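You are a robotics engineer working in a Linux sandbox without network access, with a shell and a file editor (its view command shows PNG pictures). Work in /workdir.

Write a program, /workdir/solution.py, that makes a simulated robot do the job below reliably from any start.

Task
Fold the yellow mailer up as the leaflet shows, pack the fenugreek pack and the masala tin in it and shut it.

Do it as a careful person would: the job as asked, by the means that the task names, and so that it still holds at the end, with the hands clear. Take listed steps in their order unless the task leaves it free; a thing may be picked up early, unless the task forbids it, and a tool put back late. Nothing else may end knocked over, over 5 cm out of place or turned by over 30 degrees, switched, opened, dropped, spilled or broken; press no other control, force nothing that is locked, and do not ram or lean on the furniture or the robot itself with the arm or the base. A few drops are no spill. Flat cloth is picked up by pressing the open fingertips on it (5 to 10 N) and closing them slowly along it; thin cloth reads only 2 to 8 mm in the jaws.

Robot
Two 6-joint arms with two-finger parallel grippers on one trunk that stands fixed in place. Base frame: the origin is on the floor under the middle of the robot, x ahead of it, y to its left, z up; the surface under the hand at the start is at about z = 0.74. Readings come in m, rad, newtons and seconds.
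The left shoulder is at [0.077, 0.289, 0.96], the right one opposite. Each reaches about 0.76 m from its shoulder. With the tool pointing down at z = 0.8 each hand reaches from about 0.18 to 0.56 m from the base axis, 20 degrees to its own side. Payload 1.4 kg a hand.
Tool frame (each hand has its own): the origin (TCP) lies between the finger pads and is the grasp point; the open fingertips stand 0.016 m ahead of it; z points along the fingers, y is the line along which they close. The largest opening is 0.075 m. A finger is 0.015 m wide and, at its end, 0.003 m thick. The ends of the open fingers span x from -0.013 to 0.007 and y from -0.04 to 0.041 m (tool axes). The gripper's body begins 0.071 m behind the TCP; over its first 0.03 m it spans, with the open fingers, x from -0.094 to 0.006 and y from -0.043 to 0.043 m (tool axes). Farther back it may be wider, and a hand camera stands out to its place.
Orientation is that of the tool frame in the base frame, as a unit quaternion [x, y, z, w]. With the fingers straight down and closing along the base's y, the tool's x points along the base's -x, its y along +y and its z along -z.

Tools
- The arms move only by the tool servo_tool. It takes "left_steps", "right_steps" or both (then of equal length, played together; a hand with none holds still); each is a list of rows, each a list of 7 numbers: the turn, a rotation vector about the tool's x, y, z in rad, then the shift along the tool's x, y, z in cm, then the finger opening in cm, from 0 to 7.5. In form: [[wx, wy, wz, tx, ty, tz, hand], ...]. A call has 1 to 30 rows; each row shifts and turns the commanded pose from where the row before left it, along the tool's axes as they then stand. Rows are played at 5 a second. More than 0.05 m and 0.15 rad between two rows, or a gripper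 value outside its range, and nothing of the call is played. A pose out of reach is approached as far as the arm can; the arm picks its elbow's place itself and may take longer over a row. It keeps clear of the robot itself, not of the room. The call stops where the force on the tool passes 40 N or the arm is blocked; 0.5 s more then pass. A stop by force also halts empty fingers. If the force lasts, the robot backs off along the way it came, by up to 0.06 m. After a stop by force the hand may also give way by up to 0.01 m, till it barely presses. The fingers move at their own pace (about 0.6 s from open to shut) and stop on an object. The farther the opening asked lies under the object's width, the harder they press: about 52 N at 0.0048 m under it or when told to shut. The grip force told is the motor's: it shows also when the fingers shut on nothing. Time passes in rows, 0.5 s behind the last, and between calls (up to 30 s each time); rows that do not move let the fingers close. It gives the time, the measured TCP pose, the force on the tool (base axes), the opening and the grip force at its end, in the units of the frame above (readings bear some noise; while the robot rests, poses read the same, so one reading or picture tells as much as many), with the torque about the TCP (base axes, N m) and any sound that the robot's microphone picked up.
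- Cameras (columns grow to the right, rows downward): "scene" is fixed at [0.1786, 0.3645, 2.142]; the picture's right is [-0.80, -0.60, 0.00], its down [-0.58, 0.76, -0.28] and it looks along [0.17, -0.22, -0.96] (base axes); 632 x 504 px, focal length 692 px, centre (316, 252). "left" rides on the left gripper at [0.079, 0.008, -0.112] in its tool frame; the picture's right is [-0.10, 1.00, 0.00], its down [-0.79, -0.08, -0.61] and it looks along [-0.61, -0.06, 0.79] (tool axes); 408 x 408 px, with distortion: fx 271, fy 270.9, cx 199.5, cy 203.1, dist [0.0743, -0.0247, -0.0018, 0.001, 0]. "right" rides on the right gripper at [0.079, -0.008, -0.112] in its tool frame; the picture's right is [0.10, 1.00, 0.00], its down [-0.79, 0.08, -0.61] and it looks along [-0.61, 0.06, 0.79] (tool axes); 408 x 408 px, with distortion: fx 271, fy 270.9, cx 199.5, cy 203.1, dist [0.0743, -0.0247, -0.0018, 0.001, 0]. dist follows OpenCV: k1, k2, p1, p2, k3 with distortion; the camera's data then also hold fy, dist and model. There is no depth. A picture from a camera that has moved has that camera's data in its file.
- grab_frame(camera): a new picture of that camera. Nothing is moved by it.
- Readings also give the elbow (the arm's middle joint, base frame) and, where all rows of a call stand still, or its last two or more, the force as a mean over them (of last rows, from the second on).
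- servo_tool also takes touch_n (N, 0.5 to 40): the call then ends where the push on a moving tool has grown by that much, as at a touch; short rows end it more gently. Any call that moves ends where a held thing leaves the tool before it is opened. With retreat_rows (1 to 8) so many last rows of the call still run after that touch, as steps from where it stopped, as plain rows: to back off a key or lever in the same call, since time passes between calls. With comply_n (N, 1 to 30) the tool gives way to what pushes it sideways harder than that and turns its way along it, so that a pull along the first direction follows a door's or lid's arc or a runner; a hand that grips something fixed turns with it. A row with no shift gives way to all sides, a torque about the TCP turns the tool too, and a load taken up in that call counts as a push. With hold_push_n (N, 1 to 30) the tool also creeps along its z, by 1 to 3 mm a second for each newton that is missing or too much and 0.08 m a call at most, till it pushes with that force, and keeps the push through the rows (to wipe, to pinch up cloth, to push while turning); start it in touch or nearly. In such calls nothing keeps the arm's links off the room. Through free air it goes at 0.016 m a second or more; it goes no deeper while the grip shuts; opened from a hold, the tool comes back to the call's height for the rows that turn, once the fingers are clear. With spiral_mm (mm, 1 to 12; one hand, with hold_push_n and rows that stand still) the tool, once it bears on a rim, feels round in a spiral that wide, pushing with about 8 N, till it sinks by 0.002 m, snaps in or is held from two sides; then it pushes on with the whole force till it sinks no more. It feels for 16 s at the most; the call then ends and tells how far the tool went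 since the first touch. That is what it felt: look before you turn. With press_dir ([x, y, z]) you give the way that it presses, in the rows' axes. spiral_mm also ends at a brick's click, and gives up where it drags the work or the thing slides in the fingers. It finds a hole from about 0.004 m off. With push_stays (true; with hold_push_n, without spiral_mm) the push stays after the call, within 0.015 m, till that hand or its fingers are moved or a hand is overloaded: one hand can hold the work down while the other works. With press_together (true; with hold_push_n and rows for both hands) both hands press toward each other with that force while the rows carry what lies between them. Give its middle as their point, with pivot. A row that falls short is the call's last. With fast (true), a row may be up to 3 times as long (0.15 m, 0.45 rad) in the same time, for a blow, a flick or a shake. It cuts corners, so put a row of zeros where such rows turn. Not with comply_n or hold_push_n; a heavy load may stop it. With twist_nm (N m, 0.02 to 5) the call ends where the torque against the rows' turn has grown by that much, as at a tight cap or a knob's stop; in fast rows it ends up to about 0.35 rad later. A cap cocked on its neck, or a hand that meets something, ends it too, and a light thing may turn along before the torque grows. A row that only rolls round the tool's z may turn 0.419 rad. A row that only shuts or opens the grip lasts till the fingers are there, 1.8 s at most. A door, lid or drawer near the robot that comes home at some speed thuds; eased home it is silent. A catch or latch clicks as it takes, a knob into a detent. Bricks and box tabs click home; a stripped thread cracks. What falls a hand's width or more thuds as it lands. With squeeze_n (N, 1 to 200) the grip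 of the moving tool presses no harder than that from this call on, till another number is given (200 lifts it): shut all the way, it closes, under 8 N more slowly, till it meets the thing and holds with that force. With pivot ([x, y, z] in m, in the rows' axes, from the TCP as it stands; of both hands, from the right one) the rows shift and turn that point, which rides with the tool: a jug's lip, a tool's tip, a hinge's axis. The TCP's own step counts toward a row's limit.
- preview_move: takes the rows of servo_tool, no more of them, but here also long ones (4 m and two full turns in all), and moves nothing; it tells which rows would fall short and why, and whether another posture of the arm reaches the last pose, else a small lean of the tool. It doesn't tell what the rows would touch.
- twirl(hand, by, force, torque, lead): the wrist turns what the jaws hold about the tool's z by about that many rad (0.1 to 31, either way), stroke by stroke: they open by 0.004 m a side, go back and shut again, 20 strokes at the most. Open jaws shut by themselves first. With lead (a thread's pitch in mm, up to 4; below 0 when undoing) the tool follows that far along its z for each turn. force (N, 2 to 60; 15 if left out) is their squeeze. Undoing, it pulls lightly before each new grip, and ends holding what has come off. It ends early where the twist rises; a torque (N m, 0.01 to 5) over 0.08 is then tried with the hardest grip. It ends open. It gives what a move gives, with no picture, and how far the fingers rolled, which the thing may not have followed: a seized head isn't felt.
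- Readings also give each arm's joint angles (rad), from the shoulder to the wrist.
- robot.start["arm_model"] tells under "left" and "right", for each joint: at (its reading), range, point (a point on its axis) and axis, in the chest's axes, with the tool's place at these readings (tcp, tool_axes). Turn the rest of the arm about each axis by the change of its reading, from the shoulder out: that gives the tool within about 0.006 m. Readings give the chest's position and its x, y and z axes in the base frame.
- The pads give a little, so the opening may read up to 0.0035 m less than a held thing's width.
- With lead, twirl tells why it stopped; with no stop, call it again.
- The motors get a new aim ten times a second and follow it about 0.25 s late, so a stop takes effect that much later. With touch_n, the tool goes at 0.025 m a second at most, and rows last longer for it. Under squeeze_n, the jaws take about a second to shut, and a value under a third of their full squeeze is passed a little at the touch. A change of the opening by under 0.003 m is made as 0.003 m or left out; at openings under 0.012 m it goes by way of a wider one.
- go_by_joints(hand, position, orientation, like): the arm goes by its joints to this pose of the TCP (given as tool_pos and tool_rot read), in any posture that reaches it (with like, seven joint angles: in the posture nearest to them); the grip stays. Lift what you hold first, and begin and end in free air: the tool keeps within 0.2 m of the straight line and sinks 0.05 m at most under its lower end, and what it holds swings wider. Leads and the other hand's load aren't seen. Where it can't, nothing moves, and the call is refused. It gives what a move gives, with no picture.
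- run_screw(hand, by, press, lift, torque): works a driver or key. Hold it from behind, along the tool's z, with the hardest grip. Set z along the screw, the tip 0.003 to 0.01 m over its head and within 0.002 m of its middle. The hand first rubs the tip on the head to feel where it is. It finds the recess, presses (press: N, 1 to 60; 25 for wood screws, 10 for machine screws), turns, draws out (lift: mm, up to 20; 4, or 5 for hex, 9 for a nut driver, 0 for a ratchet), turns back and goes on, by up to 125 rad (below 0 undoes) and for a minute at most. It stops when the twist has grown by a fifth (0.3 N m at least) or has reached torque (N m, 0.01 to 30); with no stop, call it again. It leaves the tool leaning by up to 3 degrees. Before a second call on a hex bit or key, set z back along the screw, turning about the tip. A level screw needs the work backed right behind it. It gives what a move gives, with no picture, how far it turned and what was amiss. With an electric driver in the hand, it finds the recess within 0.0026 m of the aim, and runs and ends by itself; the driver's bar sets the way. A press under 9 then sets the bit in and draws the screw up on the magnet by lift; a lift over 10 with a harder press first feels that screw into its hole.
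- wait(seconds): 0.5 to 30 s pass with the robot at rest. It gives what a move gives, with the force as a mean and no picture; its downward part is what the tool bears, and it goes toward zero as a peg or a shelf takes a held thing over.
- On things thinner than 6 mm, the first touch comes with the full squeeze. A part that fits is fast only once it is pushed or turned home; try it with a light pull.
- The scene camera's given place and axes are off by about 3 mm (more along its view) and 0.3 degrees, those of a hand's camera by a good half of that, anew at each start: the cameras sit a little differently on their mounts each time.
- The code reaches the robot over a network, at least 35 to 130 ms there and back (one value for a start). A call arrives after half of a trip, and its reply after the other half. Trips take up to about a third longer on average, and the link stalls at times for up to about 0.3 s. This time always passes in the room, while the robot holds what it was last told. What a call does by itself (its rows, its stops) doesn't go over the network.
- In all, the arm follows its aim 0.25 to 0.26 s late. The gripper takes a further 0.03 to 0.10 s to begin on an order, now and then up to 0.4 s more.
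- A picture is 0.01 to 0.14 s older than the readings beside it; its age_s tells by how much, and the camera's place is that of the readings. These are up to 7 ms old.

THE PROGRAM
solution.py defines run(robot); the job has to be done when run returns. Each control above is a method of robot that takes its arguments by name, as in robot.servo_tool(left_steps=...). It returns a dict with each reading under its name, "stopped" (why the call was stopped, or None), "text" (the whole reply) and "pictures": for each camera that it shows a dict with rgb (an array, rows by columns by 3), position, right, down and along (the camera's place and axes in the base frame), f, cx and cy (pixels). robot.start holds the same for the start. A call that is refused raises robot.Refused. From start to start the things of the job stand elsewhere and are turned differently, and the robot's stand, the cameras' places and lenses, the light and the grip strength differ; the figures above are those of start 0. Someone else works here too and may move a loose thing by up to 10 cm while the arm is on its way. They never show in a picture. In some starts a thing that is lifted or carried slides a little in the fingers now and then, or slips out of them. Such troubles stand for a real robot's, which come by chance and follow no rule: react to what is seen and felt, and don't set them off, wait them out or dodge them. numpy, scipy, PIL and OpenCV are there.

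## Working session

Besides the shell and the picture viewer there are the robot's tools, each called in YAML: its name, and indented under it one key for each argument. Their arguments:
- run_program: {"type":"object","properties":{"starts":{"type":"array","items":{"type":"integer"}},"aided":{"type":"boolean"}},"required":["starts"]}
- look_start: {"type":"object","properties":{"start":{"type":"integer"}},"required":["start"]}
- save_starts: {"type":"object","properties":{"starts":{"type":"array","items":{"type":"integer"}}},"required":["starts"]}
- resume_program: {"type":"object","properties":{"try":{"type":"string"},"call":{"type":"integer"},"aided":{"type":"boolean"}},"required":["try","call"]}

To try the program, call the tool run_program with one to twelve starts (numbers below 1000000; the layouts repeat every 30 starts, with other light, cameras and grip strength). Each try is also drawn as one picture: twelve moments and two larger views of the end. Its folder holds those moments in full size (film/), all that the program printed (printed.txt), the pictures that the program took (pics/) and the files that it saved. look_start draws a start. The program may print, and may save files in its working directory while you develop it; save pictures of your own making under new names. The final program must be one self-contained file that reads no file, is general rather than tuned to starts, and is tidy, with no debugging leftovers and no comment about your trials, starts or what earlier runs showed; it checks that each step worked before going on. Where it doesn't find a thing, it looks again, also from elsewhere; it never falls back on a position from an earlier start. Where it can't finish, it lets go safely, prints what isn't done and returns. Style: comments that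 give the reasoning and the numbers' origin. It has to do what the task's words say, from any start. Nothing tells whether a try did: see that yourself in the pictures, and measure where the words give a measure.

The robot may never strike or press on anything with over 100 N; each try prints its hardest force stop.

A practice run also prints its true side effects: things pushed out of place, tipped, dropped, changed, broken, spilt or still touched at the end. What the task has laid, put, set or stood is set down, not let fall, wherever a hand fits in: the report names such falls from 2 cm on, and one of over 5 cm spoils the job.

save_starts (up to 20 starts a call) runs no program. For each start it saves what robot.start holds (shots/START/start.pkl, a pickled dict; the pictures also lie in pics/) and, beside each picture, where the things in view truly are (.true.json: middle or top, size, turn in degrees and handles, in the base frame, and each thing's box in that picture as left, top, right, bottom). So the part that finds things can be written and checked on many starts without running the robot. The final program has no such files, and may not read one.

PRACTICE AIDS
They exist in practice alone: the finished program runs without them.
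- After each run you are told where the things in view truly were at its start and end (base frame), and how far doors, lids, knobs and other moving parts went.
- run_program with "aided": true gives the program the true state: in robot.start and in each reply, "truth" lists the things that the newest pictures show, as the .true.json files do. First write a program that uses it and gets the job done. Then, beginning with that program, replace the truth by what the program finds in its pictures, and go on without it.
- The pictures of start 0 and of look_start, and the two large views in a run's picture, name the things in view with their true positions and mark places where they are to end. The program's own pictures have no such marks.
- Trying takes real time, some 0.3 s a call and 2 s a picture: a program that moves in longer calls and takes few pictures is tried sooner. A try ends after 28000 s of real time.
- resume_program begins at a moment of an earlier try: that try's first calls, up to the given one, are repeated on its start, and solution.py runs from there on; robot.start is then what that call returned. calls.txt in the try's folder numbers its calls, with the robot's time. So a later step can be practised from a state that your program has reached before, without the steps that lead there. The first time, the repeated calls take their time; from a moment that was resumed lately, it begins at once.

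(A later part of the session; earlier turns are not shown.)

```bash
cd /workdir; sed -n 1,360p src/e_job.py
```

```text
# ---------------------------------------------------------------- the job
# Leans that let the hand come in from beside the lid.
SIDEWAYS = [(s * a, b) for s in (-1, 1) for a in (35, 45, 55, 65, 75) for b in (-20, -10, 0, 10, 20, 32, 45)]
# Where a hand may pin the blank down, as (u, v, cost): on its floor, or on a side wall that still lies flat.
FLOOR_SPOTS = [(u, v, 0) for u in (-80, -40, 0, 40, 80) for v in (-30, 0, 25)]
WALL_SPOTS = [(s * u, v, (u - 165) / 100) for s in (-1, 1) for u in (165, 177, 190) for v in (-18, -8, 4)]
# (x, y, yaw) that the box may be drawn to: where both arms reach, with its front wall roughly toward the robot.
PLACES = np.array([(x, y, yaw) for x in (*range(270, 320, 10), *range(320, 490, 20)) for y in range(-80, 410, 40) for yaw in range(-135, -50, 10)], float)
# Where a finger gets under the lid, whose wings and flap stand out: (panel, spot at first, spot later).
WING_SPOTS = [(side + ' wing', (s * u, v), (s * later, v)) for side, s in SIGN.items() for u, later, v in ((122, 106, 200), (112, 100, 216))]
FLAP_SPOTS = [('flap', (u, v)) for u in (-68, 68) for v in (252, 265)]
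# The squeeze (N) for the goods: many times what their weight needs, and too little to crush a light carton.
GENTLE = 9
# The place at which the arms have the most ways for the most steps.
HOME = np.array([400, 190, -113])
# Where a waiting hand may put its camera.
PERCHES = lattice((100, -520, 960), (460, 680, 1140), 60)


def aimed(eyes, target, roll):
    """Tool poses that put the camera at these places and the target into the free upper half of its picture."""
    along = unit(target - eyes)
    level = unit(np.cross(Z, along))
    axes = np.stack([np.cross(level, along), level, along], -1) @ spin(Z, np.radians(roll)) @ spin(Y, np.radians(17))
    return frame(axes, eyes) @ shift((-79, 0, 112))


def sprung(angle):
    """Where a crease comes to rest that has been held at this angle for a few seconds.  The card gives elastically
    for the first 20 degrees and keeps two thirds of the rest, so a right angle takes bending to about 155."""
    return 0.66 * angle - 14


class Job(Sight):
    """The steps of the job. Each ends with a review, from which the next one is chosen."""

    def __init__(self, robot):
        super().__init__(robot)
        # The last poses of the ways that the present step has tried, and the tries left: the job takes about 22 steps.
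        self.used, self.tries = [], 64

    def perch(self, hand, boxes, far=400, watch=None, shun=None):
        """Send a hand to wait beside the box, with its camera on it, out of the scene camera's way and clear of the
        postures that the other arm is to take."""
        points = np.vstack([moved(box, cloud(self.angles)[::20]) for box in boxes])
        target, watch = moved(boxes[-1], (0, 45, 20)), points if watch is None else watch
        poses = np.vstack([aimed(PERCHES, target, roll) for roll in (-40, 0, 40, 140, 180, 220)])
        q, margin = hand.roughly(poses)
        good = (margin > 0.15) & (trunk_gap(poses) > 25)
        poses, q = poses[good], q[good]
        hull, links = moved(poses, HULL), bones(forward(hand.side, q)[1])
        near = cKDTree(points).query(hull[:, ::3])[0].min(-1)
        arm = np.concatenate([links[:, 3:], moved(poses, BLOCKS.mean(1)), poses[:, None, :3, 3]], 1) - self.eye
        aside = np.sqrt(np.maximum((arm ** 2).sum(-1)[..., None] - (arm @ unit(watch - self.eye).T) ** 2, 0)).min(1)
        sight = moved(poses, (79, 0, -112)) - target
        # In turn: card hidden from the scene camera; the distance; a view from some 40 degrees above; nearness to the
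        # card; the way there; crossing to the other arm's side; and poses that will not do at all.
        cost = (12 * (aside < 65).mean(1)
                + abs(np.linalg.norm(sight, axis=1) - far) / 80
                + abs(unit(sight)[:, 2] - 0.62) * 4
                + np.maximum(150 - near, 0) / 25
                + joint_distance(q, hand.goal) / 600
                + np.maximum((poses[:, 1, 3] - target[1]) * SIGN[hand.side] + 100, 0) / 10
                + 99 * ((self.ground.above(hull).min(-1) < 30) | (hull[..., 2].min(-1) < TABLE + 60)
                        | (links[..., 1].min(-1) < -560)))
        best = np.argsort(cost)[:300]
        others = [self.hands[other(hand.side)].q, *([] if shun is None else shun)]
        gap = np.min([arms_gap(hand.side, q[best], one) for one in others], 0)
        best = best[(cost[best] + np.maximum(70 - gap, 0) / 5).argmin()]
        if joint_distance(q[best], hand.goal) > 30:
            self.travel(hand, poses[best], 75)

    def review(self):
        """Both hands aside, the one that lies on top first, and a look with all three cameras; from other distances if
        the pictures make no sense."""
        for far, least in ((400, 0.6), (520, 0.5), (330, 0.4), (450, 0.25)):
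            for hand in sorted(self.hands.values(), key=lambda hand: -hand.pose()[2, 3]):
                self.perch(hand, [self.box], far)
            if self.survey(least):
                return
        raise Trouble('the box is not to be made out')

    def stand_clear(self, far, *toward):
        """Both arms out of the scene camera's view of the whole table."""
        for hand in sorted(self.hands.values(), key=lambda hand: -abs(hand.pose()[1, 3])):
            self.perch(hand, [self.box, *toward], far, flat(lattice((230, -420), (700, 520), 60)) + TABLE * Z)

    def get_bearings(self):
        """Find the blank and what stands around it: roughly at first, then with both arms far out of the picture."""
        self.eye = camera_pose(self.robot.start['pictures']['scene'])[:3, 3]
        for far in (None, 560, 440, 660):
            if far:
                self.stand_clear(far)
            view = self.view('scene')
            score, place = find_blank(view)
            items = [spot for match, spot in (find_item(view, name) for name in ITEMS) if match > SURE]
            self.box = lying(*place)
            self.ground = Ground(view, self.box, items)
            if far and score > 0.5 and items:
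                break
        if score < 0.3:
            raise Trouble('the mailer is nowhere to be seen')
        # The leaflet's drawings, the wooden board and some cloths come close to the card's colour.
        blank = Fit([view], place, {})
        clutter = np.uint8(view.yellow > 0.2) & (1 - cv2.dilate(blank.silhouette(0, blank.panels()), disc(8)))
        self.clutter = cv2.dilate(cv2.morphologyEx(clutter, cv2.MORPH_CLOSE, disc(18)), disc(2))
        self.review()

    def plan(self, work, hold=None, drags=2, enough=9):
        """Choose hand and ways.  Where the box lies badly for all of them, it is first drawn to a better place.
        A step that keeps failing turns more and more to other ways than those that it has used."""
        for pose in self.used[:-1]:
            apart = np.linalg.norm(moved(work.poses[:, -1], HULL) - moved(pose, HULL), axis=-1).mean(1)
            work.merit -= 0.4 * (apart < 50)
        for attempt in range(drags + 1):
            best = choose(self.hands, self.box, self.ground, work, hold)
            # A way is good enough if its joints keep half the spare range that counts.
            wanted = work.merit.max() + (hold.merit.max() - 1.3 if hold else 0) + 0.5
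            if attempt == drags or (best and best[0] > min(wanted, enough)):
                break
            haul = None
            with suppress(Trouble):
                haul = self.better_place(work, hold, best[0] + 0.45 if best else -9)
            if haul is None:
                break
            self.drag(*haul)
        if best is None:
            raise Trouble('no way to get at it')
        note('plan %.2f %s room %.0f' % (best[0], best[1], work.room[best[2]]), hold and self.tell(hold.poses[best[3], 0]), self.tell(work.poses[best[2], 1]))
        _, side, i, j = best
        self.used.append(work.poses[i, -1])
        if hold:
            self.make_way(self.hands[other(side)], self.box @ hold.poses[j], 35)
        else:
            self.make_way(self.hands[side], self.box @ work.poses[i])
        return self.hands[side], i, j

    def make_way(self, hand, poses, gap=50):
        """Send the other arm aside if it is near to where a hand's arm will be in any of these poses."""
        idle, q = self.hands[other(hand.side)], hand.roughly(poses)[0]
        if arms_gap(hand.side, q, idle.q).min() < gap:
            self.perch(idle, [self.box], shun=q)

    def better_place(self, work, hold, least):
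        """(goal, hand, ways, index) of a haul to where the ways score better, or towards there; or None."""
        start, held = place_of(self.box), {**self.angles, FRONT: max(self.angle(FRONT), 80)}
        grounded = (95, 160) if self.angle('floor') > 8 else (0,) if self.angle(BACK) > 8 else (0, 95, 160)
        for gripped in (False,) if self.angle(FRONT) < 36 else (True, False):
            spots = [(u, v, abs(u) / 250 + abs(v - 45) / 300) for u in (-50, 0, 50) for v in grounded]
            ways = pinch_ways(FRONT, [self.angles, held], held) if gripped else hold_ways([self.angles] * 2, spots)
            here = {side: ways.ranked(hand, self.box, self.ground, 0.08, 999) for side, hand in self.hands.items()}
            if any(here.values()):
                break
        # A fingertip pressed on the floor cannot turn the blank.
        places = PLACES if gripped else np.r_[np.unique(PLACES * (1, 1, 0) + start * Z, axis=0), start + flat(lattice((8, -32), (40, 32), 8))]
        for angles in (self.angles, work.stages[-1][0]):
            places = places[self.ground.bears(lying(*places.T), angles)]
        # Things are mapped 8 mm too large. A haul that gets closer to them than half of this is the last resort.
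        foul = np.maximum(self.ground.sweeps(start, places, self.angles) - 4, 0)
        if least > -9:
            places, foul = places[foul == 0], foul[foul == 0]
        toll = sum(np.linalg.norm((places - to) * (1, 1, 3), axis=1) for to in (start, HOME)) / 500 + foul / 4
        hopes = np.array([[work.hope(hand, lying(*place), self.ground) for place in places] for hand in self.hands.values()]) - toll
        likely = [i for i in dict.fromkeys(np.argsort(-hopes).T.ravel()) if hopes[:, i].max() > -9]
        best, worth = None, -9
        for count, i in enumerate(likely[:30 if least > -9 else 150]):
            if best and count >= 30:
                break
            found = choose(self.hands, lying(*places[i]), self.ground, work, hold, 0.13)
            for share in (1, 0.7, 0.4) if found and found[0] > least else ():
                goal, value = start + (places[i] - start) * share, found[0] - toll[i] - 3 * (1 - share)
                if value > worth and abs(goal - start).max() > 8 and (carrier := self.carrier(ways, here, goal)):
                    best, worth = (goal, *carrier), value
        return best

    def carrier(self, ways, here, goal):
        """The best (hand, ways, index) that can draw the box from where it lies to a goal, or None."""
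        found, heading = [], unit(moved(inverse(self.box), lying(*goal)[:3, 3]))
        for side, hand in self.hands.items() if self.ground.bears(lying(*goal), self.angles) else ():
            there = {i: (score, q) for score, i, q in ways.ranked(hand, lying(*goal), self.ground, 0.08, 999)}
            # A pressed finger that points the way it goes digs in.
            found += [(score + there[i][0] - ways.press / 4 * max(ways.poses[i, 0, :3, 2] @ heading, 0), side, i)
                      for score, i, q in here[side] if i in there and abs(q - there[i][1]).max() < 2]
        return found and (self.hands[max(found)[1]], ways, max(found)[2])

    def drag(self, goal, hand, ways, i):
        """Draw the box over the table: by a wall that stands up, else by a fingertip pressed on its floor."""
        note('drag', place_of(self.box), goal)
        note('sweep %.0f' % self.ground.sweeps(place_of(self.box), goal[None], self.angles)[0])
        ends, poses = np.array([self.box, lying(*goal)]), ways.poses[i]
        pinned = len(poses) == 1
        self.perch(self.hands[other(hand.side)], ends, shun=hand.roughly(ends @ poses[-1])[0])
        self.brace(hand, ways, i, 12 if pinned else 0)
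        steps = [inverse(self.box) @ lying(*p) for p in np.linspace(place_of(self.box), goal, 4)]
        # The pads grip the card better (0.7 or more) than the card the table (0.45), so 12 N down carry the 7 N forward
        # that it takes.
        force = 7 * unit(steps[-1][:3, 3]) - 12 * Z if pinned else NO_FORCE
        self.move(hand, [(step @ poses[-1], 0, force) for step in steps], step=16, swing=0.06)
        self.box = lying(*goal)
        self.unbrace(hand)
        self.review()

    def pinch(self, hand, near, held, force=NO_FORCE):
        """Close the jaws on a panel. The 3 mm card reads over 1.6 mm in them, though the pads give."""
        self.move(hand, [near], step=15, hold=1)
        self.settle(hand, 3)
        self.move(hand, [(near, 16), (held, 0, force)], step=5, hold=4, squeeze_n=40)
        if hand.width < 1.6:
            raise Trouble('the jaws shut on nothing')

    def let_go(self, hand, pose, aside=0):
        """A wall that springs back against a finger would ride up with it, so the jaws can open more to the front."""
        held, pose = pose, shift(-aside * Y) @ pose
        self.move(hand, [held] * 3 + [(pose, 26 + 1.8 * aside)] * 4 + [pose @ shift(-45 * Z)], hold=0)
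        if self.rocks():
            self.withdraw(hand, pose @ shift(-45 * Z), 70 * Z)

    def brace(self, hand, ways, i, press=None):
        """Take hold of the box: one pose pins it to the table, several grip its front wall."""
        poses = self.holds[hand.side] = ways.poses[i]
        if len(poses) == 1:
            # On a tipped blank the spot is up in the air at first. More than 16 N would tip the soft wrist over.
            rise = max(61.5 - moved(poses[0], TIP)[1], 0) * np.tan(np.radians(min(self.angle('floor'), 50)))
            self.travel(hand, self.box @ shift((25 + rise) * Z) @ poses[0], ways.stages[0][1])
            self.loose.add('floor')
            self.move(hand, [shift(8 * Z) @ poses[0], poses[0]], step=12, hold=1)
            self.angles['floor'] *= rise == 0
            self.move(hand, [(poses[0], None, -part * (press or 16) * Z) for part in (0.3, 0.6, 1)])
        else:
            self.travel(hand, self.box @ poses[0], 44)
            self.look(hand)
            self.loose.add(FRONT)
            self.pinch(hand, poses[1], poses[2], -(10 if press is None else press) * Z)

    def unbrace(self, hand):
        """Take the force off first: an arm that is still sprung would flick the box as it lets go."""
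        poses, pose = self.holds.pop(hand.side), self.at(hand)
        if len(poses) == 1:
            self.move(hand, [(pose, None, -8 * Z), pose, shift(20 * Z) @ pose], hold=0)
            if self.rocks():
                self.withdraw(hand, shift(20 * Z) @ pose, 60 * Z)
        else:
            self.let_go(hand, poses[2], 10)

    def engage(self, hand, down, press):
        """Press the open fingertips down and shut the jaws slowly.  Tells whether they hold the ear by two edges."""
        self.move(hand, [down, (down, None, -3 * Z)], hold=1)
        self.move(hand, [(down, None, -press * part * Z) for part in (0.5, 1)], hold=1)
        widths = np.arange(Bite.SPAN - 8, max(hand.width - 2, Bite.SPAN), 3)[::-1]
        self.move(hand, [(down, width, -press * Z) for width in widths], hold=2, squeeze_n=28)
        return hand.width > Bite.SPAN - 3.5

    def bite(self):
        """The first fold. The jaws take a back ear by its two cut edges and lever the back wall up with the lid, while
        they press the floor down. The more room there is the farther they go; a crease that has been bent before is
        only worth going beyond that."""
        tilts = {tilt: bite_ways(self.angles, tilt) for tilt in (62, 52, 42)}
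        again = self.angle(BACK) > 5
        with suppress(Trouble):
            self.plan(tilts[52 if again else 42])
        scores = {tilt: (choose(self.hands, self.box, self.ground, tilts[tilt]) or [-9])[0] for tilt in (62, 52)}
        most = next((tilt for tilt in scores if scores[tilt] > (0.2 if again else 0.9)), 42)
        hand, i, _ = self.plan(tilts[most], drags=0)
        bite = tilts[most].details[i]
        # Both fingertips have to sink beside a 3 mm edge, so each try tilts the jaws a little differently.
        for tilt, press in ((-0.5, 18), (1.5, 22), (-2, 18), (0.5, 24)):
            self.travel(hand, self.box @ bite.pose(0, 28), 75)
            self.look(hand)
            self.loose.add(BACK)
            self.move(hand, [(bite.pose(tilt, 9), 75)], step=20)
            self.settle(hand)
            try:
                held = self.engage(hand, bite.pose(tilt), press)
            except Trouble as trouble:
                note(trouble)
                held = self.engage(hand, bite.pose(tilt), 13)
            note(' engaged', tilt, '%.1f' % hand.width)
            if held:
                with suppress(Slip):
                    self.move(hand, [(bite.pose(tilt), None, -15 * Z) for tilt in np.linspace(0, most, 7)[1:]], swing=0.045, hold=0, squeeze_n=28)
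                note(' levered', most, '%.1f' % hand.width)
                if hand.width > Bite.SPAN - 5:
                    break
            self.unhook(hand, bite)
        else:
            raise Trouble('the jaws got no hold')
        # The longer a crease is held, the more of its bend it keeps.
        self.wait(6)
        self.move(hand, [(bite.pose(most), hand.width + 5, -6 * Z)], hold=4)
        self.move(hand, [(bite.pose(most), Bite.SPAN - 10, -6 * Z)], hold=3, squeeze_n=10)
        self.expect({BACK: sprung(most)})
        self.unhook(hand, bite)
        self.review()

    def unhook(self, hand, bite):
        """The inner finger may stick in the cut: the outer one, set on top of the ear, levers it out."""
        with suppress(Slip):
            self.move(hand, [(bite.pose(0), Bite.SPAN - 10, -6 * Z), (bite.pose(-9, 4), None, -10 * Z)], swing=0.07, hold=1)
        self.move(hand, [bite.pose(-9, 8), (bite.pose(0, 28), 75)], hold=0)

    def fold(self, name, path, entry, holds, back, press=0):
        """Pinch a panel and carry it through these states, then part of the way back."""
        work = pinch_ways(name, path, entry)
        hold = holds and holds(path)
        hand, i, j = self.plan(work, hold)
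        helper = self.hands[other(hand.side)]
        if hold:
            self.brace(helper, hold, j)
        self.travel(hand, self.box @ work.poses[i, 0], 44)
        self.look(hand)
        self.loose.add(name)
        self.pinch(hand, *work.poses[i, 1:3], -press * Z)
        parts = np.linspace(0, 1, 13)
        arc = [folded(between([entry] + path[1:], part))[INDEX[name]] @ work.details[i] for part in parts]
        self.move(hand, [(pose, 0, -press * Z) for pose in arc[1:]], step=14)
        self.wait(4)
        arc = [pose for pose, part in zip(arc, parts) if part >= back][::-1]
        self.move(hand, [(pose, 0, -press / 2 * Z) for pose in arc])
        self.let_go(hand, arc[-1], 10 * (name == FRONT))
        self.expect({name: sprung(path[-1][name])})
        self.angles['floor'] *= self.angle(BACK) < 28
        if hold:
            self.unbrace(helper)
        self.review()

    def shove(self, hand, work, i, spring, most, linger=0):
        """Push the card along its path, adding up to the most force as it is lacking, and follow it back as far as it
        springs."""
        push = work.details[i]
        self.travel(hand, self.box @ work.poses[i, 0], 0)
        self.look(hand)
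        self.move(hand, [work.poses[i, 0]], hold=1)
        self.settle(hand, 2.5)
        self.move(hand, [work.poses[i, 1], work.poses[i, 2]], step=15, hold=0)
        self.loose |= {moving(push.path), push.spot[0]}
        self.insist(hand, push, 0, push.keys + 1.5, most)
        self.wait(linger)
        back = [push.at(step)[0] for step in np.linspace(push.keys, 0, int(push.keys * 5) + 2) if (push.keys - step) * 40 < spring + 15]
        self.move(hand, back + [back[-1] @ shift(-45 * Z)], hold=0)

    def push(self, changes, spots, holds, touching=(), spring=65, sways=((0, 0),), leans=LEANS, most=6, linger=0, enough=9, barred=None):
        """Plan and make a push through these changes of the creases, while the other hand holds the box in one of the
        holds' ways. barred tells, for the ways' poses and a place of the box, which will not do."""
        path = [{**self.angles, **({'floor': 0} if holds else {}), **change} for change in [{}] + changes]
        work = push_ways(path, spots, touching, sways, leans)
        hold = holds and holds([self.angles] + path if self.angle('floor') else path)
        work.barred = barred and (lambda _, box: barred(work.poses, box))
        hand, i, j = self.plan(work, hold, enough=enough)
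        holder = self.hands[other(hand.side)]
        if hold:
            self.brace(holder, hold, j)
        self.shove(hand, work, i, spring, most, linger)
        name, to = next(iter(changes[-1].items()))
        self.expect({name: to if name == 'floor' else max(sprung(to), self.angles[name])})
        if hold:
            self.unbrace(holder)
        self.review()

    def ear(self, side, wall, to):
        """Push an ear in from behind, near its end. Its wall gives a few degrees with the push: first inward, then
```

```bash
cd /workdir; sed -n 455,690p src/e_job.py; cat src/z_run.py; ls runs 2>/dev/null | tail -3; ls -d */ | head -30
```

```text
            self.move(hand, [(top, 0, -press * Z)], step=8)
        self.move(hand, [top, shift(25 * Z) @ top], hold=0)
        self.unbrace(holder)
        self.review()

    def picks(self, hand, item, size):
        """Tool poses that take an item where it lies, for each grip with five rolls, the least first; and a function
        that tells which of them the hand can get to with the box at some place."""
        poses = item @ np.array([[side_grip(size, lean, roll, flip) for roll in (0, 5, -5, 10, -10)] for lean, flip in GRIPS])
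        stops, card = np.stack([poses, shift(60 * Z) @ poses], 2), cloud(self.angles)[::2]
        good = (hand.roughly(stops)[1].min(2) > 0.12) & (trunk_gap(stops).min(2) > 15)
        good &= self.ground.above(moved(poses, CORNERS)).min(2) > 0

        def free(box):
            points, clear = moved(box, card), good.copy()
            points = points[np.linalg.norm((points - item[:3, 3])[:, :2], axis=1) < 220]
            clear[good] = body_gap(moved(inverse(poses[good]), points)).min(1, initial=99) > 12
            return clear

        return poses, free

    def find(self, name, foot):
        """Look for an item with every camera, and again with the arms elsewhere."""
        for far, y in ((None, 0), (440, -200), (560, 0), (400, -350), (660, 200)):
            if far:
                self.stand_clear(far, lying(360, y, -90))
            for camera in ('scene', RIGHT, LEFT):
                if (item := self.spot(name, camera, foot)) is not None:
                    return item
        raise Trouble(f'the {name} is nowhere to be seen')

    def close_in(self, hand, name, item, foot, grip, later):
        """Bring the open hand over an item till its own camera shows it there.  Gives the pose to take it in."""
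        for _ in range(4):
            poses, free = self.picks(hand, item, ITEMS[name][0])
            if not (rolls := free(self.box)[grip]).any():
                raise Trouble(f'the {name} is out of reach')
            pose = poses[grip, rolls.argmax()]
            self.make_way(hand, np.array([shift(60 * Z) @ pose, pose, *later]))
            self.travel(hand, shift(60 * Z) @ pose, 75)
            item, before = self.spot(name, hand.side, foot), item
            if item is None:
                break
            item = item @ turn(Z, 180 * (item[:3, 0] @ before[:3, 0] < 0))
            # If it lies much as it was thought to, the small rest is made up on the way down; else the hand follows it
            # and looks again.
            if np.linalg.norm(item[:3, 3] - before[:3, 3]) < 25 and item[:3, 0] @ before[:3, 0] > cos(20):
                return item @ inverse(before) @ pose
        raise Trouble(f'the {name} is not where it was')

    def set_down(self, hand, pose, width):
        """Lower what the jaws hold till it rests (pose in the floor's frame), and let go."""
        self.settle(hand)
        self.move(hand, [shift(8 * Z) @ pose], step=12, hold=1, squeeze_n=GENTLE)
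        self.move(hand, [pose, (pose, None, -3 * Z)], step=4, squeeze_n=GENTLE)
        hand.load = hand.load[:0]
        # Opening by only 4 mm a side keeps the fingers off the walls.
        self.move(hand, [(pose, width + 8)] * 3 + [shift(60 * Z) @ pose], hold=0, squeeze_n=200)

    def pack(self, name, rest, attempt):
        """An item lies on the board, unless it has been dropped or pushed off it."""
        size, foot = ITEMS[name][0], (BOARD, BOARD, 0)[attempt % 3]
        work, item = place_ways(self.angles, size, rest), self.find(name, foot)
        free = {side: self.picks(hand, item, size)[1] for side, hand in self.hands.items()}
        work.barred = lambda side, box: ~free[side](box).any(1)[work.details]
        hand, i, _ = self.plan(work, enough=0.9)
        lean, flip = GRIPS[work.details[i]]
        pick = self.close_in(hand, name, item, foot, work.details[i], self.box @ work.poses[i])
        pose = inverse(self.box) @ pick
        self.move(hand, [shift(25 * Z) @ pose], step=20)
        self.settle(hand)
        self.move(hand, [pose], step=10)
        self.move(hand, [(pose, size[1] - 10)], hold=6, squeeze_n=GENTLE)
        note(' holds %.1f' % hand.width)
        if abs(hand.width - size[1]) > 6:
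            self.move(hand, [(pose, 75)] * 3 + [shift(60 * Z) @ pose], hold=0, squeeze_n=200)
            raise Trouble(f'the {name} is not in the jaws')
        hand.load = moved(inverse(side_grip(size, lean, 0, flip)), lattice((-size[0] / 2, -size[1] / 2, 0), (size[0] / 2, size[1] / 2, size[2]), 20))
        try:
            self.move(hand, [shift(60 * Z) @ pose], step=15, squeeze_n=GENTLE)
            self.travel(hand, self.box @ work.poses[i, 0], size[1] - 10, 0.6, GENTLE)
            self.look(hand)
            self.move(hand, [work.poses[i, 0]], squeeze_n=GENTLE)
            self.set_down(hand, work.poses[i, 2], size[1])
        except Trouble:
            # What is still in the jaws goes back to where it lay; it is never let fall.
            if len(hand.load) and abs(hand.width - size[1]) < 6:
                self.travel(hand, shift(60 * Z) @ pick, size[1] - 10, 0.6, GENTLE)
                self.set_down(hand, inverse(self.box) @ pick, size[1])
            raise
        finally:
            hand.load = hand.load[:0]
        self.move(hand, [shift(15 * Z) @ work.poses[i, 0]])
        self.take_stock(self.view(hand.side))
        self.review()

    def work_off(self, *steps):
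        """Steps are (what, due, act, tries).  The first that is due is done, till the pictures show none due.  One that
        has just failed waits for the others, which may get the box into a better place."""
        tried, used, failed = {step[0]: 0 for step in steps}, {step[0]: [] for step in steps}, set()
        while due := [step for step in steps if step[1]()]:
            left = [step for step in due if tried[step[0]] < step[3]]
            if not left or not self.tries:
                raise Trouble(f'could not {due[0][0]}')
            what, _, act, _ = min(left, key=lambda step: step[0] in failed)
            note('--', what, tried[what])
            tried[what], self.used, self.tries = tried[what] + 1, used[what], self.tries - 1
            print(f'Step: {what}' + ', once more' * (tried[what] > 1))
            try:
                self.attempt(what, act, tried[what] - 1)
                failed.clear()
            except Trouble as trouble:
                print(f'Broken off: {trouble}')
                note('TROUBLE', trouble)
                failed.add(what)
                self.back_off()

    def attempt(self, what, act, count):
        act(count)

    def back_off(self):
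        """Both hands let go and draw back along their fingers, till these are above the walls."""
        for hand in sorted(self.hands.values(), key=lambda hand: hand.side in self.holds):
            if np.linalg.norm(self.at(hand)[:2, 3]) < 290:
                pose, opening = self.at(hand), 0 if hand.width < 1.6 else min(75, hand.width + 20)
                with suppress(Trouble):
                    self.move(hand, [pose] * 2 + [(pose, opening)] * 3, hold=0, squeeze_n=200)
                    self.withdraw(hand, pose, -pose[:3, 2] * np.clip(1.4 * (85 - moved(pose, TIP)[2]), 45, 110))
        self.holds.clear()
        self.review()

    def tip(self, to, nearest=0):
        """The two halves of the blank balance each other about the back wall's crease, so a light touch lays either
        one down.  With the lid down the front wall is up in the air, where the jaws can get at it."""
        # The tips of the front ears stay more than nearest ahead of the robot, lest they catch on its stand as they
        # rise.
        spots = [(BACK, (u, 108)) for u in (-70, 0, 70)] + [('lid', (u, 160)) for u in (-60, 60)] if to else \
            [('floor', (u, -20)) for u in (-70, 0, 70)]
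        self.push([{'floor': to}], spots, None, (BACK, 'lid', 'floor'), -10, most=1,
                  barred=lambda _, box: moved(box, DOTS)[:, 0].min() < nearest)

    def front_fold(self, to, tilt, skew):
        """(path, entry) for the front wall, from the floor tipped so far.  The jaws come in from above, askew to the
        wall, and in shutting turn it about their tips, which presses the floor some of the way down."""
        slope = tilt + self.angle(FRONT)
        steep = max(slope, min(slope + skew, 80))
        floor = np.degrees(np.arcsin(np.clip(sin(tilt) - 51 / 123 * (sin(steep) - sin(slope)), 0, 1)))
        states = [{'floor': tilt}, {'floor': 0, FRONT: 88}, {'floor': 0, FRONT: to}, {'floor': floor, FRONT: steep - floor}]
        *path, entry = [{**self.angles, **state} for state in states]
        return path, entry

    def best_fold(self):
        """(angle, skew) for folding the front wall of the tipped blank where it lies now, or None.  The card slips out of
        jaws that are more askew than its angle of friction, some 35 degrees; but steep jaws need the least room."""
        for skew in (24, 32, 40):
            for to, least in ((140, 1.2), (120, 1.2), (100, 0.9)):
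                with suppress(Trouble):
                    best = choose(self.hands, self.box, self.ground, pinch_ways(FRONT, *self.front_fold(to, self.angle(BACK), skew)))
                    if best and best[0] > least:
                        return to, skew

    def lift_front(self, attempt):
        """Close to the robot there is no room for the hand, unless the lid is raised so that the blank tips farther."""
        fold, tipped = self.best_fold(), self.angle('floor') > 8
        if not fold and self.angle(BACK) < 38:
            return self.tip(0) if tipped and attempt % 3 == 0 else self.lift_lid(85, FLOOR_SPOTS + WALL_SPOTS)
        if not tipped:
            return self.tip(self.angle(BACK), 155 + attempt)
        self.raise_front(*fold or (100, 36))

    def raise_front(self, to, skew=36):
        """Pinch the front wall and bend it past upright, pressing the floor down with it."""
        self.fold(FRONT, *self.front_fold(to, self.angle('floor'), skew), None, 0.5, 8)

    def lift_lid(self, to, holds):
        """The lid's own crease gives elastically under the push, by 16 degrees in the end."""
        self.push([{BACK: (self.angle(BACK) + to) / 2, 'lid': 8}, {BACK: to, 'lid': 16}], WING_SPOTS + FLAP_SPOTS, pins(holds, 64),
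                  (BACK, 'lid'), 0.45 * to, [(0, 0), (0, -20), (0, -40)], SIDEWAYS, 2, enough=9 if to > 90 else -1)

    def crease_back(self):
        """The fingertip slides down the lid as that goes over, so that it ends pressing straight down above the floor
        and close to the crease.  This neither turns the blank nor bends the lid's own crease."""
        start = self.angle(BACK)
        changes = [{BACK: start + (153 - start) * part, 'lid': give} for part, give in ((.25, 4), (.5, 6), (.75, 9), (1, 9))]
        spots = [('lid', *((u, v) for v in (236, 236, 205, 170, 142))) for u in (-60, 0, 60)]
        self.push(changes, spots, pins(WALL_SPOTS, 64), (BACK, 'lid', 'flap'), 55, [(0, 0), (0, -20), (0, -40)], LEANS + SIDEWAYS[::2], 12, 4)

    def raise_walls(self):
        """The front wall can be got at only once the back wall's crease lets the blank rock; it is then the handle for
        all else. Both walls should rest within some 10 degrees of upright, for the side walls to catch their ears; a
        little less is put up with."""
        angle = self.angle
        self.work_off(('lift the back wall', lambda: angle(BACK) < 15 and angle(FRONT) < 36, lambda _: self.bite(), 8),
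                      ('lift the front wall', lambda: angle(BACK) >= 15 and angle(FRONT) < 36, self.lift_front, 10))
        for least, to in ((74, 140), (62, 125)):
            with suppress(Trouble):
                self.work_off(('stand the front wall up', lambda: angle(FRONT) < least, lambda attempt: self.raise_front(to - attempt % 3 * 5), 4),
                              ('get the lid out of the way', lambda: angle(FRONT) < least and angle(BACK) < 38, lambda _: self.lift_lid(85, WALL_SPOTS), 2))
        self.work_off(('lift the lid', lambda: angle(BACK) < 64, lambda _: self.lift_lid(136, WALL_SPOTS), 7))
        for least, tries in ((83, 2), (80, 3)):
            with suppress(Trouble):
                self.work_off(('stand the back wall up', lambda: angle(BACK) < least, lambda _: self.crease_back(), tries))

    def fold_ears(self):
        """Bent to 142 degrees, an ear springs back to about 80."""
        def fold_in(side, wall, least):
            name = f'{side} {wall.split()[0]} ear'
            return (f'fold the {name} in', lambda: self.angle(name) < least,
                    lambda attempt: self.ear(side, wall, 142 + attempt % 3 * 5), 3)

        # The side wall can push an ear the rest of the way, but less surely the more of it is left.
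        with suppress(Trouble):
            self.work_off(*(fold_in(side, wall, 74) for side in SIDES for wall in (FRONT, BACK)))
        self.work_off(*(fold_in(side, wall, 58) for side in SIDES for wall in (FRONT, BACK)))

    def lock_sides(self):
        """Both side walls are raised before either is rolled, in the leaflet's order. From 25 degrees on a finger fits
        behind one."""
        def lift(side):
            return (f'raise the {side} wall', lambda: self.angle(side + ' outer wall') < 25,
                    lambda _: self.raise_side(side), 4)

        def lock(side):
            return f'lock the {side} wall', lambda: not self.locked(side), lambda _: self.roll(side), 6

        self.work_off(lift(RIGHT), lift(LEFT))
        # A bent wing is in the hand's way, and can be pushed straight only once the other wall holds the back wall.
        order = sorted(SIDES, key=lambda side: max(self.angle(side + ' wing'), 4) + 2 * (side == LEFT))
        self.work_off(*map(lock, order))

    def fill(self):
        """End to end the two are longer than the box inside, and side by side they leave no room for the fingers.  So
        the tin goes on top of the larger pack; together they are 36 mm high, far lower than the walls."""
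        self.work_off((f'pack the {PACK}', lambda: PACK not in self.packed, lambda attempt: self.pack(PACK, HALF, attempt), 6))
        self.work_off((f'pack the {TIN}', lambda: TIN not in self.packed, lambda attempt: self.pack(TIN, HALF + 18, attempt), 6))



def run(robot):
    job = Job(robot)
    stages = [('finding the mailer', job.get_bearings), ('raising the front and back walls', job.raise_walls),
              ('folding the ears in', job.fold_ears), ('locking the side walls', job.lock_sides),
              ('packing the pack and the tin', job.fill), ('shutting the lid', job.close)]
    # Each stage starts from what the pictures show, so one that has given up can be begun again.
    for _ in range(3):
        try:
            while stages:
                stages[0][1]()
                del stages[0]
            print('The mailer is folded, packed and shut.')
            return
        except Trouble as trouble:
            print(f'Trouble in {stages[0][0]}: {trouble}')
            with suppress(Trouble):
                job.back_off()
    print('Not done:', '; '.join(what for what, _ in stages))
117_start191
117_start199
117_start200
__pycache__/
dev/
pics/
runs/
shots/
src/
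start0/
v/
```

```bash
cd /workdir; ls runs/117_start185 runs/117_start199; cat runs/117_start185/printed.txt | tail -50; echo; cat runs/117_start199/printed.txt | tail -12; for r in runs/116_* runs/117_*; do echo $r $(grep -c "wing" $r/printed.txt) $(grep -c "bend the flap" $r/printed.txt) $(grep -c "shut the lid" $r/printed.txt); done
```

```text
runs/117_start185:
calls.txt
film
film.png
pics
printed.txt
solution.py

runs/117_start199:
calls.txt
film
film.png
pics
printed.txt
solution.py
Step: lift the back wall
Step: lift the front wall
Step: stand the front wall up
Step: lift the lid
Step: stand the back wall up
Step: fold the left front ear in
Step: fold the left back ear in
Step: fold the right front ear in
Step: fold the right back ear in
Step: raise the right wall
Step: raise the left wall
Step: lock the right wall
Step: lock the left wall
Step: pack the fenugreek pack
Step: pack the masala tin
Step: fold the right wing
Step: fold the right wing, once more
Step: fold the left wing
Step: fold the left wing, once more
Broken off: no way to get at it
Step: fold the left wing, once more
Broken off: no way to get at it
Step: fold the left wing, once more
Broken off: no way to get at it
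Step: fold the left wing, once more
Broken off: no way to get at it
Trouble in shutting the lid: could not fold the left wing
Step: fold the left wing
Broken off: no way to get at it
Step: fold the left wing, once more
Broken off: no way to get at it
Step: fold the left wing, once more
Broken off: no way to get at it
Step: fold the left wing, once more
Broken off: no way to get at it
Step: fold the left wing, once more
Broken off: no way to get at it
Trouble in shutting the lid: could not fold the left wing
Step: fold the left wing
Broken off: no way to get at it
Step: fold the left wing, once more
Broken off: no way to get at it
Step: fold the left wing, once more
Broken off: no way to get at it
Step: fold the left wing, once more
Broken off: no way to get at it
Step: fold the left wing, once more
Broken off: no way to get at it
Trouble in shutting the lid: could not fold the left wing
Not done: shutting the lid

Step: lock the right wall
Step: lock the left wall
Step: pack the fenugreek pack
Broken off: the fenugreek pack is not in the jaws
Step: pack the fenugreek pack, once more
Step: pack the masala tin
Step: fold the right wing
Step: fold the left wing
Step: fold the left wing, once more
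Step: bend the flap
Step: shut the lid
The mailer is folded, packed and shut.
runs/116_start174 2 1 1
runs/116_start175 3 1 1
runs/116_start176 3 1 1
runs/116_start177 2 1 1
runs/116_start178 2 1 1
runs/116_start179 2 1 1
runs/116_start182 2 1 1
runs/116_start188 3 1 1
runs/116_start193 2 1 1
runs/116_start194 2 1 1
runs/116_start197 2 1 1
runs/116_start201 3 1 1
runs/117_start180 2 1 1
runs/117_start181 2 1 1
runs/117_start183 2 1 1
runs/117_start184 3 1 1
runs/117_start185 20 0 0
runs/117_start186 3 1 1
runs/117_start187 2 1 1
runs/117_start189 2 1 1
runs/117_start190 3 1 1
runs/117_start191 3 1 1
runs/117_start199 3 1 1
runs/117_start200 2 1 1
```

```bash
cd /workdir; grep -n "def place_ways" -A28 src/b_ways.py; grep -n "def push_ways" -A45 src/b_ways.py; grep -n "def pinch_ways" -A32 src/b_ways.py; grep -n "def expect" -A12 src/*.py; grep -n "def survey" -A40 src/d_watch.py; cat /tmp/base.py
```

```text
382:def place_ways(angles, size, rest):
383-    """Lower an item into the box on to this height, its length along the box's.  Set down on its front edge first, it
384-    lets the wrist keep farther from the lid."""
385-    options = []
386-    for lean, flip in GRIPS:
387-        for v, tilt in ((-8, 0), (0, 0), (0, 6), (6, 6), (6, 12), (12, 12)):
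388-            for yaw in (-8, 0, 8, 172, 180, 188):
389-                item = shift((0, v, rest + sin(tilt) * size[1] / 2)) @ turn(X, tilt) @ turn(Z, yaw)
390-                pose = item @ side_grip(size, lean, 0, flip)
391-                # The item comes down from 82 mm, which clears the walls by 2 cm.
392-                poses = [shift((82 - rest) * part * Z) @ pose for part in (1, 0.5, 0)]
393-                options.append((poses, abs(lean) / 90 + abs(sin(yaw)) + tilt / 40, GRIPS.index((lean, flip))))
394-    return Ways(options, [(angles, size[1] + 8, ())] * 3)
395-
396-
397-# The robot keeps its arms apart by itself and refuses or bends a move that would not. CORE: points along the hand;
398-# GIRTH: the radii that go with the links' points and these.
399-CORE = np.array([(-44, 0, -130), (-44, 0, -80), (-22, 0, -30), (0, 0, 0), (30, 0, -120), (85, 0, -120.)])
400-GIRTH = np.r_[[52] * 15, [41] * 3, 48, 57, 47, 22, 22, 22]
401-APART = GIRTH[:, None] + GIRTH
402-APART[-len(CORE):, -len(CORE):] = -99
403-SKIN = np.vstack([BULK, finger_points(0), finger_points(60)])
404-
405-
406-def arms_gap(side, q, other_q):
407-    """Room between two arms, for all their postures.  The girths include the margin that the robot keeps."""
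408-    pose, points = forward(side, q)
409-    other_pose, other_points = forward(other(side), other_q)
410-    mine = np.concatenate([bones(points), moved(pose, CORE)], -2)
236:def push_ways(path, spots, touching=(), sways=((0, 0),), leans=LEANS):
237-    """Every heading, lean, spot and sway of a push, with a cost that is low for an upright hand and a long lever."""
238-    states = [between(path, part) for part in np.linspace(0, 1, 7)]
239-    all_hands = np.array([upright(heading, *lean) for heading in range(0, 360, 30) for lean in leans])
240-    options, face, (hinge, out, _) = [], facing(path), crease(moving(path))
241-    for spot in spots:
242-        name, (root, outward, _) = spot[0], crease(spot[0])
243-        panels = np.array([folded(state)[INDEX[name]] for state in states])
244-        normals = face * panels[:, :3, 2]
245-        for sway, hands in product(sways, np.array_split(all_hands, 4)):
246-            push = Push(path, spot, hands, sway)
247-            poses = np.stack([push.at(step)[0] for step in np.linspace(0, push.keys, 7)], 1)
248-            # Fingers that have to move along their own length towards the wrist would only slide off the edge.
249-            slip = -(poses[..., :3, 2] * normals).sum(-1).min(1)
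250-            # Where the shaft bears on the panel's edge instead of the tip on its face, the push has other levers.
251-            aloof = -(face * moved(inverse(panels) @ poses, TIP)[:, :3, 2]).min(1)
252-            local = moved(inverse(panels) @ poses, SHUT_EDGES)
253-            bearing = (outside(name, local) < 0) & (face * local[..., 2] > -HALF - 2)
254-            # Close to the crease it would take more force than the soft arm gives; but a wing or flap that is only to
255-            # pass the push on to the lid stays straight that way.
256-            lever = np.where(bearing, abs((local - hinge) @ out), 999)[:, 3:].min((1, 2))
257-            lever /= abs((flat(spot[-1]) - hinge) @ out)
258-            bend = np.where(bearing, (local - root) @ outward, 0).max((1, 2)) + 2 * abs(path[0][name])
259-            bend *= PANELS[name][0] == 'lid' and name != moving(path)
260-            cost = (1 + poses[..., 2, 2].mean(1)) / 2 + np.maximum(slip - 0.3, 0) + np.maximum(aloof - 8, 0) / 12 \
261-                + 2 * np.maximum(0.75 - lever, 0) + np.maximum(bend - 25, 0) / 40 + np.hypot(*sway) / 300 \
262-                + 0.35 * (name.endswith('wing') and name != moving(path))
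263-            # The fingers come in along their length, so far behind the card.
264-            for gap, more in ((16, 0), (9, 0.3)):
265-                clear = shift(-gap * normals[0]) @ poses[:, :1]
266-                way = np.concatenate([clear @ shift(-45 * Z), clear, poses], 1)
267-                good = (slip < 0.9) & (moved(way, TIP)[..., 2].min(1) > 2)
268-                options += [(way[i], cost[i] + more, Push(path, spot, hands[i], sway)) for i in np.flatnonzero(good)]
269-    names = {spot[0] for spot in spots}
270-    pushed = [(state, 0, (*names, *touching)) for state in states]
271-    return Ways(options, [(path[0], 0, ()), (path[0], 0, names)] + pushed)
272-
273-
274-class Roll:
275-    """The inner fingertip takes a side wall from the table up, over the top and down inside the box.  Pushed at its
276-    far end, the card gives at one crease after the other, from the floor outward, each time where the lever is
277-    longest.  On the way the jaws open, so that the outer finger backs the wall, and at the end they squeeze it."""
278-    # Outer wall, wall top and inner wall (degrees); the fingertip's distance from the inner wall's crease; the hand's
279-    # lean; the outer finger's distance from the upright wall; the shift toward the front that keeps the hand off the
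280-    # lid's wing.
281-    RAISE = [(8, 0, 0, 52, 48, 0, 0), (35, 3, 3, 48, 48, 0, 0), (65, 3, 3, 47, 48, 0, 0), (92, 5, 5, 46, 42, 0, 0)]
148:def pinch_ways(name, path, entry=None, leave=3, depth=22):
149-    """Pinch a panel and carry it through a list of states.  With entry, the open jaws come in as they would for that
150-    state, and shutting them bends the panel there from the first state."""
151-    i = INDEX[name]
152-    start = entry or path[0]
153-    parts = np.linspace(0, 1, 5)
154-    states = [between([start] + path[1:], part) for part in parts]
155-    frames = np.array([folded(state)[i] for state in states])
156-    first = folded(path[0])[i]
157-    options = []
158-    for grasp, cost in grasps(name, depth):
159-        near = frames[0] @ grasp
160-        near[:3, 3] += moved(first @ grasp, TIP - 10 * Z) - moved(near, TIP - 10 * Z)
161-        poses = [near @ shift(-(depth + 18) * Z), near, *(frames @ grasp)]
162-        options.append((poses, cost, grasp))
163-    pinched = [(state, 3, [name]) for state in states[:-1]]
164-    return Ways(options, [(path[0], 44, ())] * 2 + pinched + [(states[-1], leave, [name])])
165-
166-
167-def pins(spots, opening=0):
168-    """The ways of pinning the blank down, as a function of the path that the other hand takes it through."""
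169-    return lambda path: hold_ways(path, spots, opening)
170-
171-
172-def hold_ways(path, spots, opening=0):
173-    """One hand presses the blank on the table, at one of these (u, v, cost).  About one fingertip the blank can pivot;
174-    open jaws, which may lean only about the line of their tips, hold it twice as well."""
175-    if opening:
176-        poses = [(upright(heading, 0, 0) @ turn(Y, lean, TIP), abs(lean) / 150) for heading in range(0, 360, 15) for lean in range(-48, 49, 8)]
177-    else:
178-        poses = [(upright(heading, *lean), np.hypot(*lean) / 150) for heading in range(0, 360, 30) for lean in LEANS]
179-    options = [([shift((u, v, HALF)) @ pose], cost + more, None) for u, v, cost in spots for pose, more in poses
180-               if abs(v) + abs(pose[1, 1]) * opening / 2 < 52 or not opening]
src/d_watch.py:20:    def expect(self, changes):
src/d_watch.py-21-        """Note the angles that a step should have left; the next survey starts from them, and tests them."""
src/d_watch.py-22-        self.angles.update(changes)
src/d_watch.py-23-        self.loose |= set(changes)
src/d_watch.py-24-
src/d_watch.py-25-    def angle(self, *names):
src/d_watch.py-26-        return float(sum(self.angles[name] for name in names))
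src/d_watch.py-27-
src/d_watch.py-28-    def locked(self, side):
src/d_watch.py-29-        """A wall whose tabs are not in their slots springs open by far more than these few degrees."""
src/d_watch.py-30-        return self.angle(side + ' wall top', side + ' inner wall') > 165 and self.angle(side + ' outer wall') > 84
src/d_watch.py-31-
src/d_watch.py-32-    def view(self, camera):
87:    def survey(self, least=0.5):
88-        """Look with all three cameras.  A good fit meets 75 to 95 % of its edge points and a wrong one under 40 %; then
89-        the search is widened, and carried on from the best so far."""
90-        views, fits = [self.view(camera) for camera in ('scene', *SIDES)], []
91-        bent = self.loose | {name for name in NAMES if abs(self.known[name]) > 3} | {FRONT, BACK}
92-        for angles, loose, far in ((self.angles, self.loose, 128), (self.known, self.loose, 32), (self.angles, self.loose, 16), (self.known, bent, 128),
93-                                   (None, bent, 32), (self.angles, bent, 256), (None, NAMES, 32)):
94-            best = max(fits, key=Fit.quality, default=None)
95-            if best and best.quality() > 0.68:
96-                break
97-            with suppress(Trouble):
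98-                place, state = place_of(self.box), angles or self.angles
99-                if best and not angles:
100-                    place, state = best.x[:3], best.angles()
101-                fits.append(self.locate(views, place, state, loose, far))
102-        best = max(fits, key=Fit.quality, default=None)
103-        if best and best.quality() > least:
104-            self.adopt(best)
105-            return best
106-
107-    def adopt(self, fit):
108-        """Take a fit for the truth. The blank lies either on its floor or on its lid, and a locked wall is square."""
109-        self.box, self.angles, self.loose = lying(*fit.x[:3]), fit.angles(), set()
110-        self.angles['floor'] = self.angles[BACK] * (self.angles['floor'] > 4)
111-        for side in filter(self.locked, SIDES):
112-            self.angles.update({side + part: 90 for part in (*WALL_PARTS, ' front ear', ' back ear')})
113-        self.known = dict(self.angles)
114-        for k, view in enumerate(fit.views):
115-            if view.rider and fit.quality(k) > 0.45:
116-                view.rider.learn(*fit.found_error(k))
117-            view.pose = fit.camera(k)
118-            self.take_stock(view)
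119-
120-    def follow(self, view, spreads, *searches):
121-        """The box as it is thought to be, drawn onto the edges in one picture with wider and wider searches; or None."""
122-        fits = []
123-        for reaches in searches:
124-            with suppress(Trouble):
125-                fit = Fit([view], place_of(self.box), self.angles)
126-                fits.append(fit.trust(spreads + self.spreads(self.angles, 4)).refine(reaches))
127-                if fits[-1].quality() > 0.75:
exec(open('/workdir/dev/lab.py').read())
def note(*a): print(*a)
Sight=Watch
exec(open('/workdir/src/e_job.py').read())
def tell(P): z=-P[:3,2]; return '[%.0f %.0f %.0f h%.0f l%.0f,%.0f]'%(*moved(P,TIP),np.degrees(np.arctan2(P[1,0],P[0,0])),np.degrees(np.arcsin(z[0])),np.degrees(np.arcsin(z[1])))
def job(run,start,call):
    fs=sorted(int(os.path.basename(f)[:-4]) for f in glob.glob('/workdir/runs/%03d_start%d/st/[0-9]*.pkl'%(run,start))); call=max(c for c in fs if c<=call)
    d,H,a,box,t=state(run,start,call)
    g=Job.__new__(Job); g.__dict__.update(d); g.hands=H; g.ground=Ground.__new__(Ground); g.ground.__dict__.update(pickle.load(open('/workdir/runs/%03d_start%d/st/ground.pkl'%(run,start),'rb'))); g.tell=tell; g.truth=t
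    return g
```

```bash
cd /workdir; grep -n "PANELS" -B3 -A22 src/a_geometry.py | sed -n 1,60p; grep -n "^ITEMS" -A4 src/*.py; grep -n "def facing" -A6 src/b_ways.py; grep -n "def moving" -A6 src/b_ways.py; grep -n "def take_stock" -A22 src/d_watch.py; ls runs/117_start199/pics | tail -20
```

```text
271-
272-
273-WALL_PARTS = (' outer wall', ' wall top', ' inner wall')
274:PANELS = blank()
275:NAMES = list(PANELS)
276-INDEX = {name: i for i, name in enumerate(NAMES)}
277:OUTLINE = {name: anticlockwise(panel[3]) for name, panel in PANELS.items()}
278-OUTWARD = {name: unit(np.roll(p, -1, 0) - p)[:, ::-1] * (1, -1) for name, p in OUTLINE.items()}
279-
280-
281-def flat(p):
282-    p = np.asarray(p, float)
283-    return np.concatenate([p, np.zeros(p.shape[:-1] + (1,))], -1)
284-
285-
286-def crease(name):
287-    """A point on a panel's crease, the direction away from it and the axis it folds up about."""
288:    point, out = flat(PANELS[name][1]), flat(PANELS[name][2])
289-    return point, out, np.cross(out, Z)
290-
291-
292-def outside(name, p):
293-    """How far points of the flat blank lie outside a panel (below 0: inside)."""
294-    return (p[..., :2] @ OUTWARD[name].T - (OUTWARD[name] * OUTLINE[name]).sum(1)).max(-1)
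295-
296-
297-def folded(angles):
298-    """Every panel's frame in the box's.  The floor's "crease" is the one it shares with the back wall: its angle tells
299-    how far the whole blank has tipped backward."""
300-    poses = []
301-    for name in NAMES:
302-        point, _, axis = crease(name)
303:        poses.append((poses[INDEX[PANELS[name][0]]] if poses else np.eye(4)) @ turn(axis, angles.get(name, 0), point))
304-    return np.array(poses)
305-
306-
307-def rim(outline, step):
308-    """Points along an outline and its outward normals there."""
309-    points, normals = [], []
310-    for a, b in zip(outline, np.roll(outline, -1, 0)):
311-        count = int(np.ceil(np.linalg.norm(b - a) / step))
312-        points += [a + (b - a) * (i + 0.5) / count for i in range(count)]
313-        normals += [unit(b - a)[::-1] * (1, -1)] * count
314-    return flat(points), flat(normals)
315-
316-
317-def dots(name):
318-    inner = lattice(OUTLINE[name].min(0), OUTLINE[name].max(0), 15)
319-    return np.vstack([flat(OUTLINE[name]), rim(OUTLINE[name], 8)[0], flat(inner[outside(name, inner) < -5])])
320-
321-
322-DOTS = np.vstack([dots(name) for name in NAMES])
323-DOT_PANEL = np.concatenate([np.full(len(dots(name)), i) for i, name in enumerate(NAMES)])
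324-
325-
src/d_sight.py:158:ITEMS = {PACK: ((110, 54, 18), (92, 37), [(-1, 1, 0), (0, 2, -2)]), TIN: ((85, 52, 18), (68, 34), [(1, -2, 1), (1, 0, -1)])}
src/d_sight.py-159-# The thickness of the board that the items lie on, and the score from which an item counts as found: in full view its
src/d_sight.py-160-# coloured rim
src/d_sight.py-161-# around the label scores 0.4 or more, anything else under 0.2.
src/d_sight.py-162-BOARD = 9
212:def facing(path):
213-    """1 where a path folds the card further, -1 where it opens it or tips it on its back."""
214-    name = moving(path)
215-    return -1 if name == 'floor' or path[-1][name] < path[0].get(name, 0) else 1
216-
217-
218-class Push:
207:def moving(path):
208-    """The crease that a path turns the most."""
209-    return max(path[-1], key=lambda name: abs(path[-1][name] - path[0].get(name, 0)))
210-
211-
212-def facing(path):
213-    """1 where a path folds the card further, -1 where it opens it or tips it on its back."""
156:    def take_stock(self, view):
157-        """An item is in the box once 4 square centimetres of its colour have shown between the walls."""
158-        spots = moved(self.box, flat(lattice((-86, -52), (86, 52), 4)) + 25 * Z)
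159-        eye, panels = view.pose[:3, 3], self.box @ folded(self.angles)
160-        spots = spots[first_hit(panels, eye, unit(spots - eye))[1] > np.linalg.norm(spots - eye, axis=1)]
161-        for name in ITEMS if len(spots) and all(map(self.locked, SIDES)) else ():
162-            if (sample(hue(view, name) * view.seen, view.pixels(spots)[None]) > 0.3).sum() * 4 ** 2 > 400:
163-                self.packed.add(name)
806_scene.json
806_scene.png
807_left.json
807_left.png
816_scene.json
816_scene.png
817_left.json
817_left.png
818_right.json
818_right.png
820_scene.json
820_scene.png
821_left.json
821_left.png
848_scene.json
848_scene.png
849_left.json
849_left.png
850_right.json
850_right.png
```

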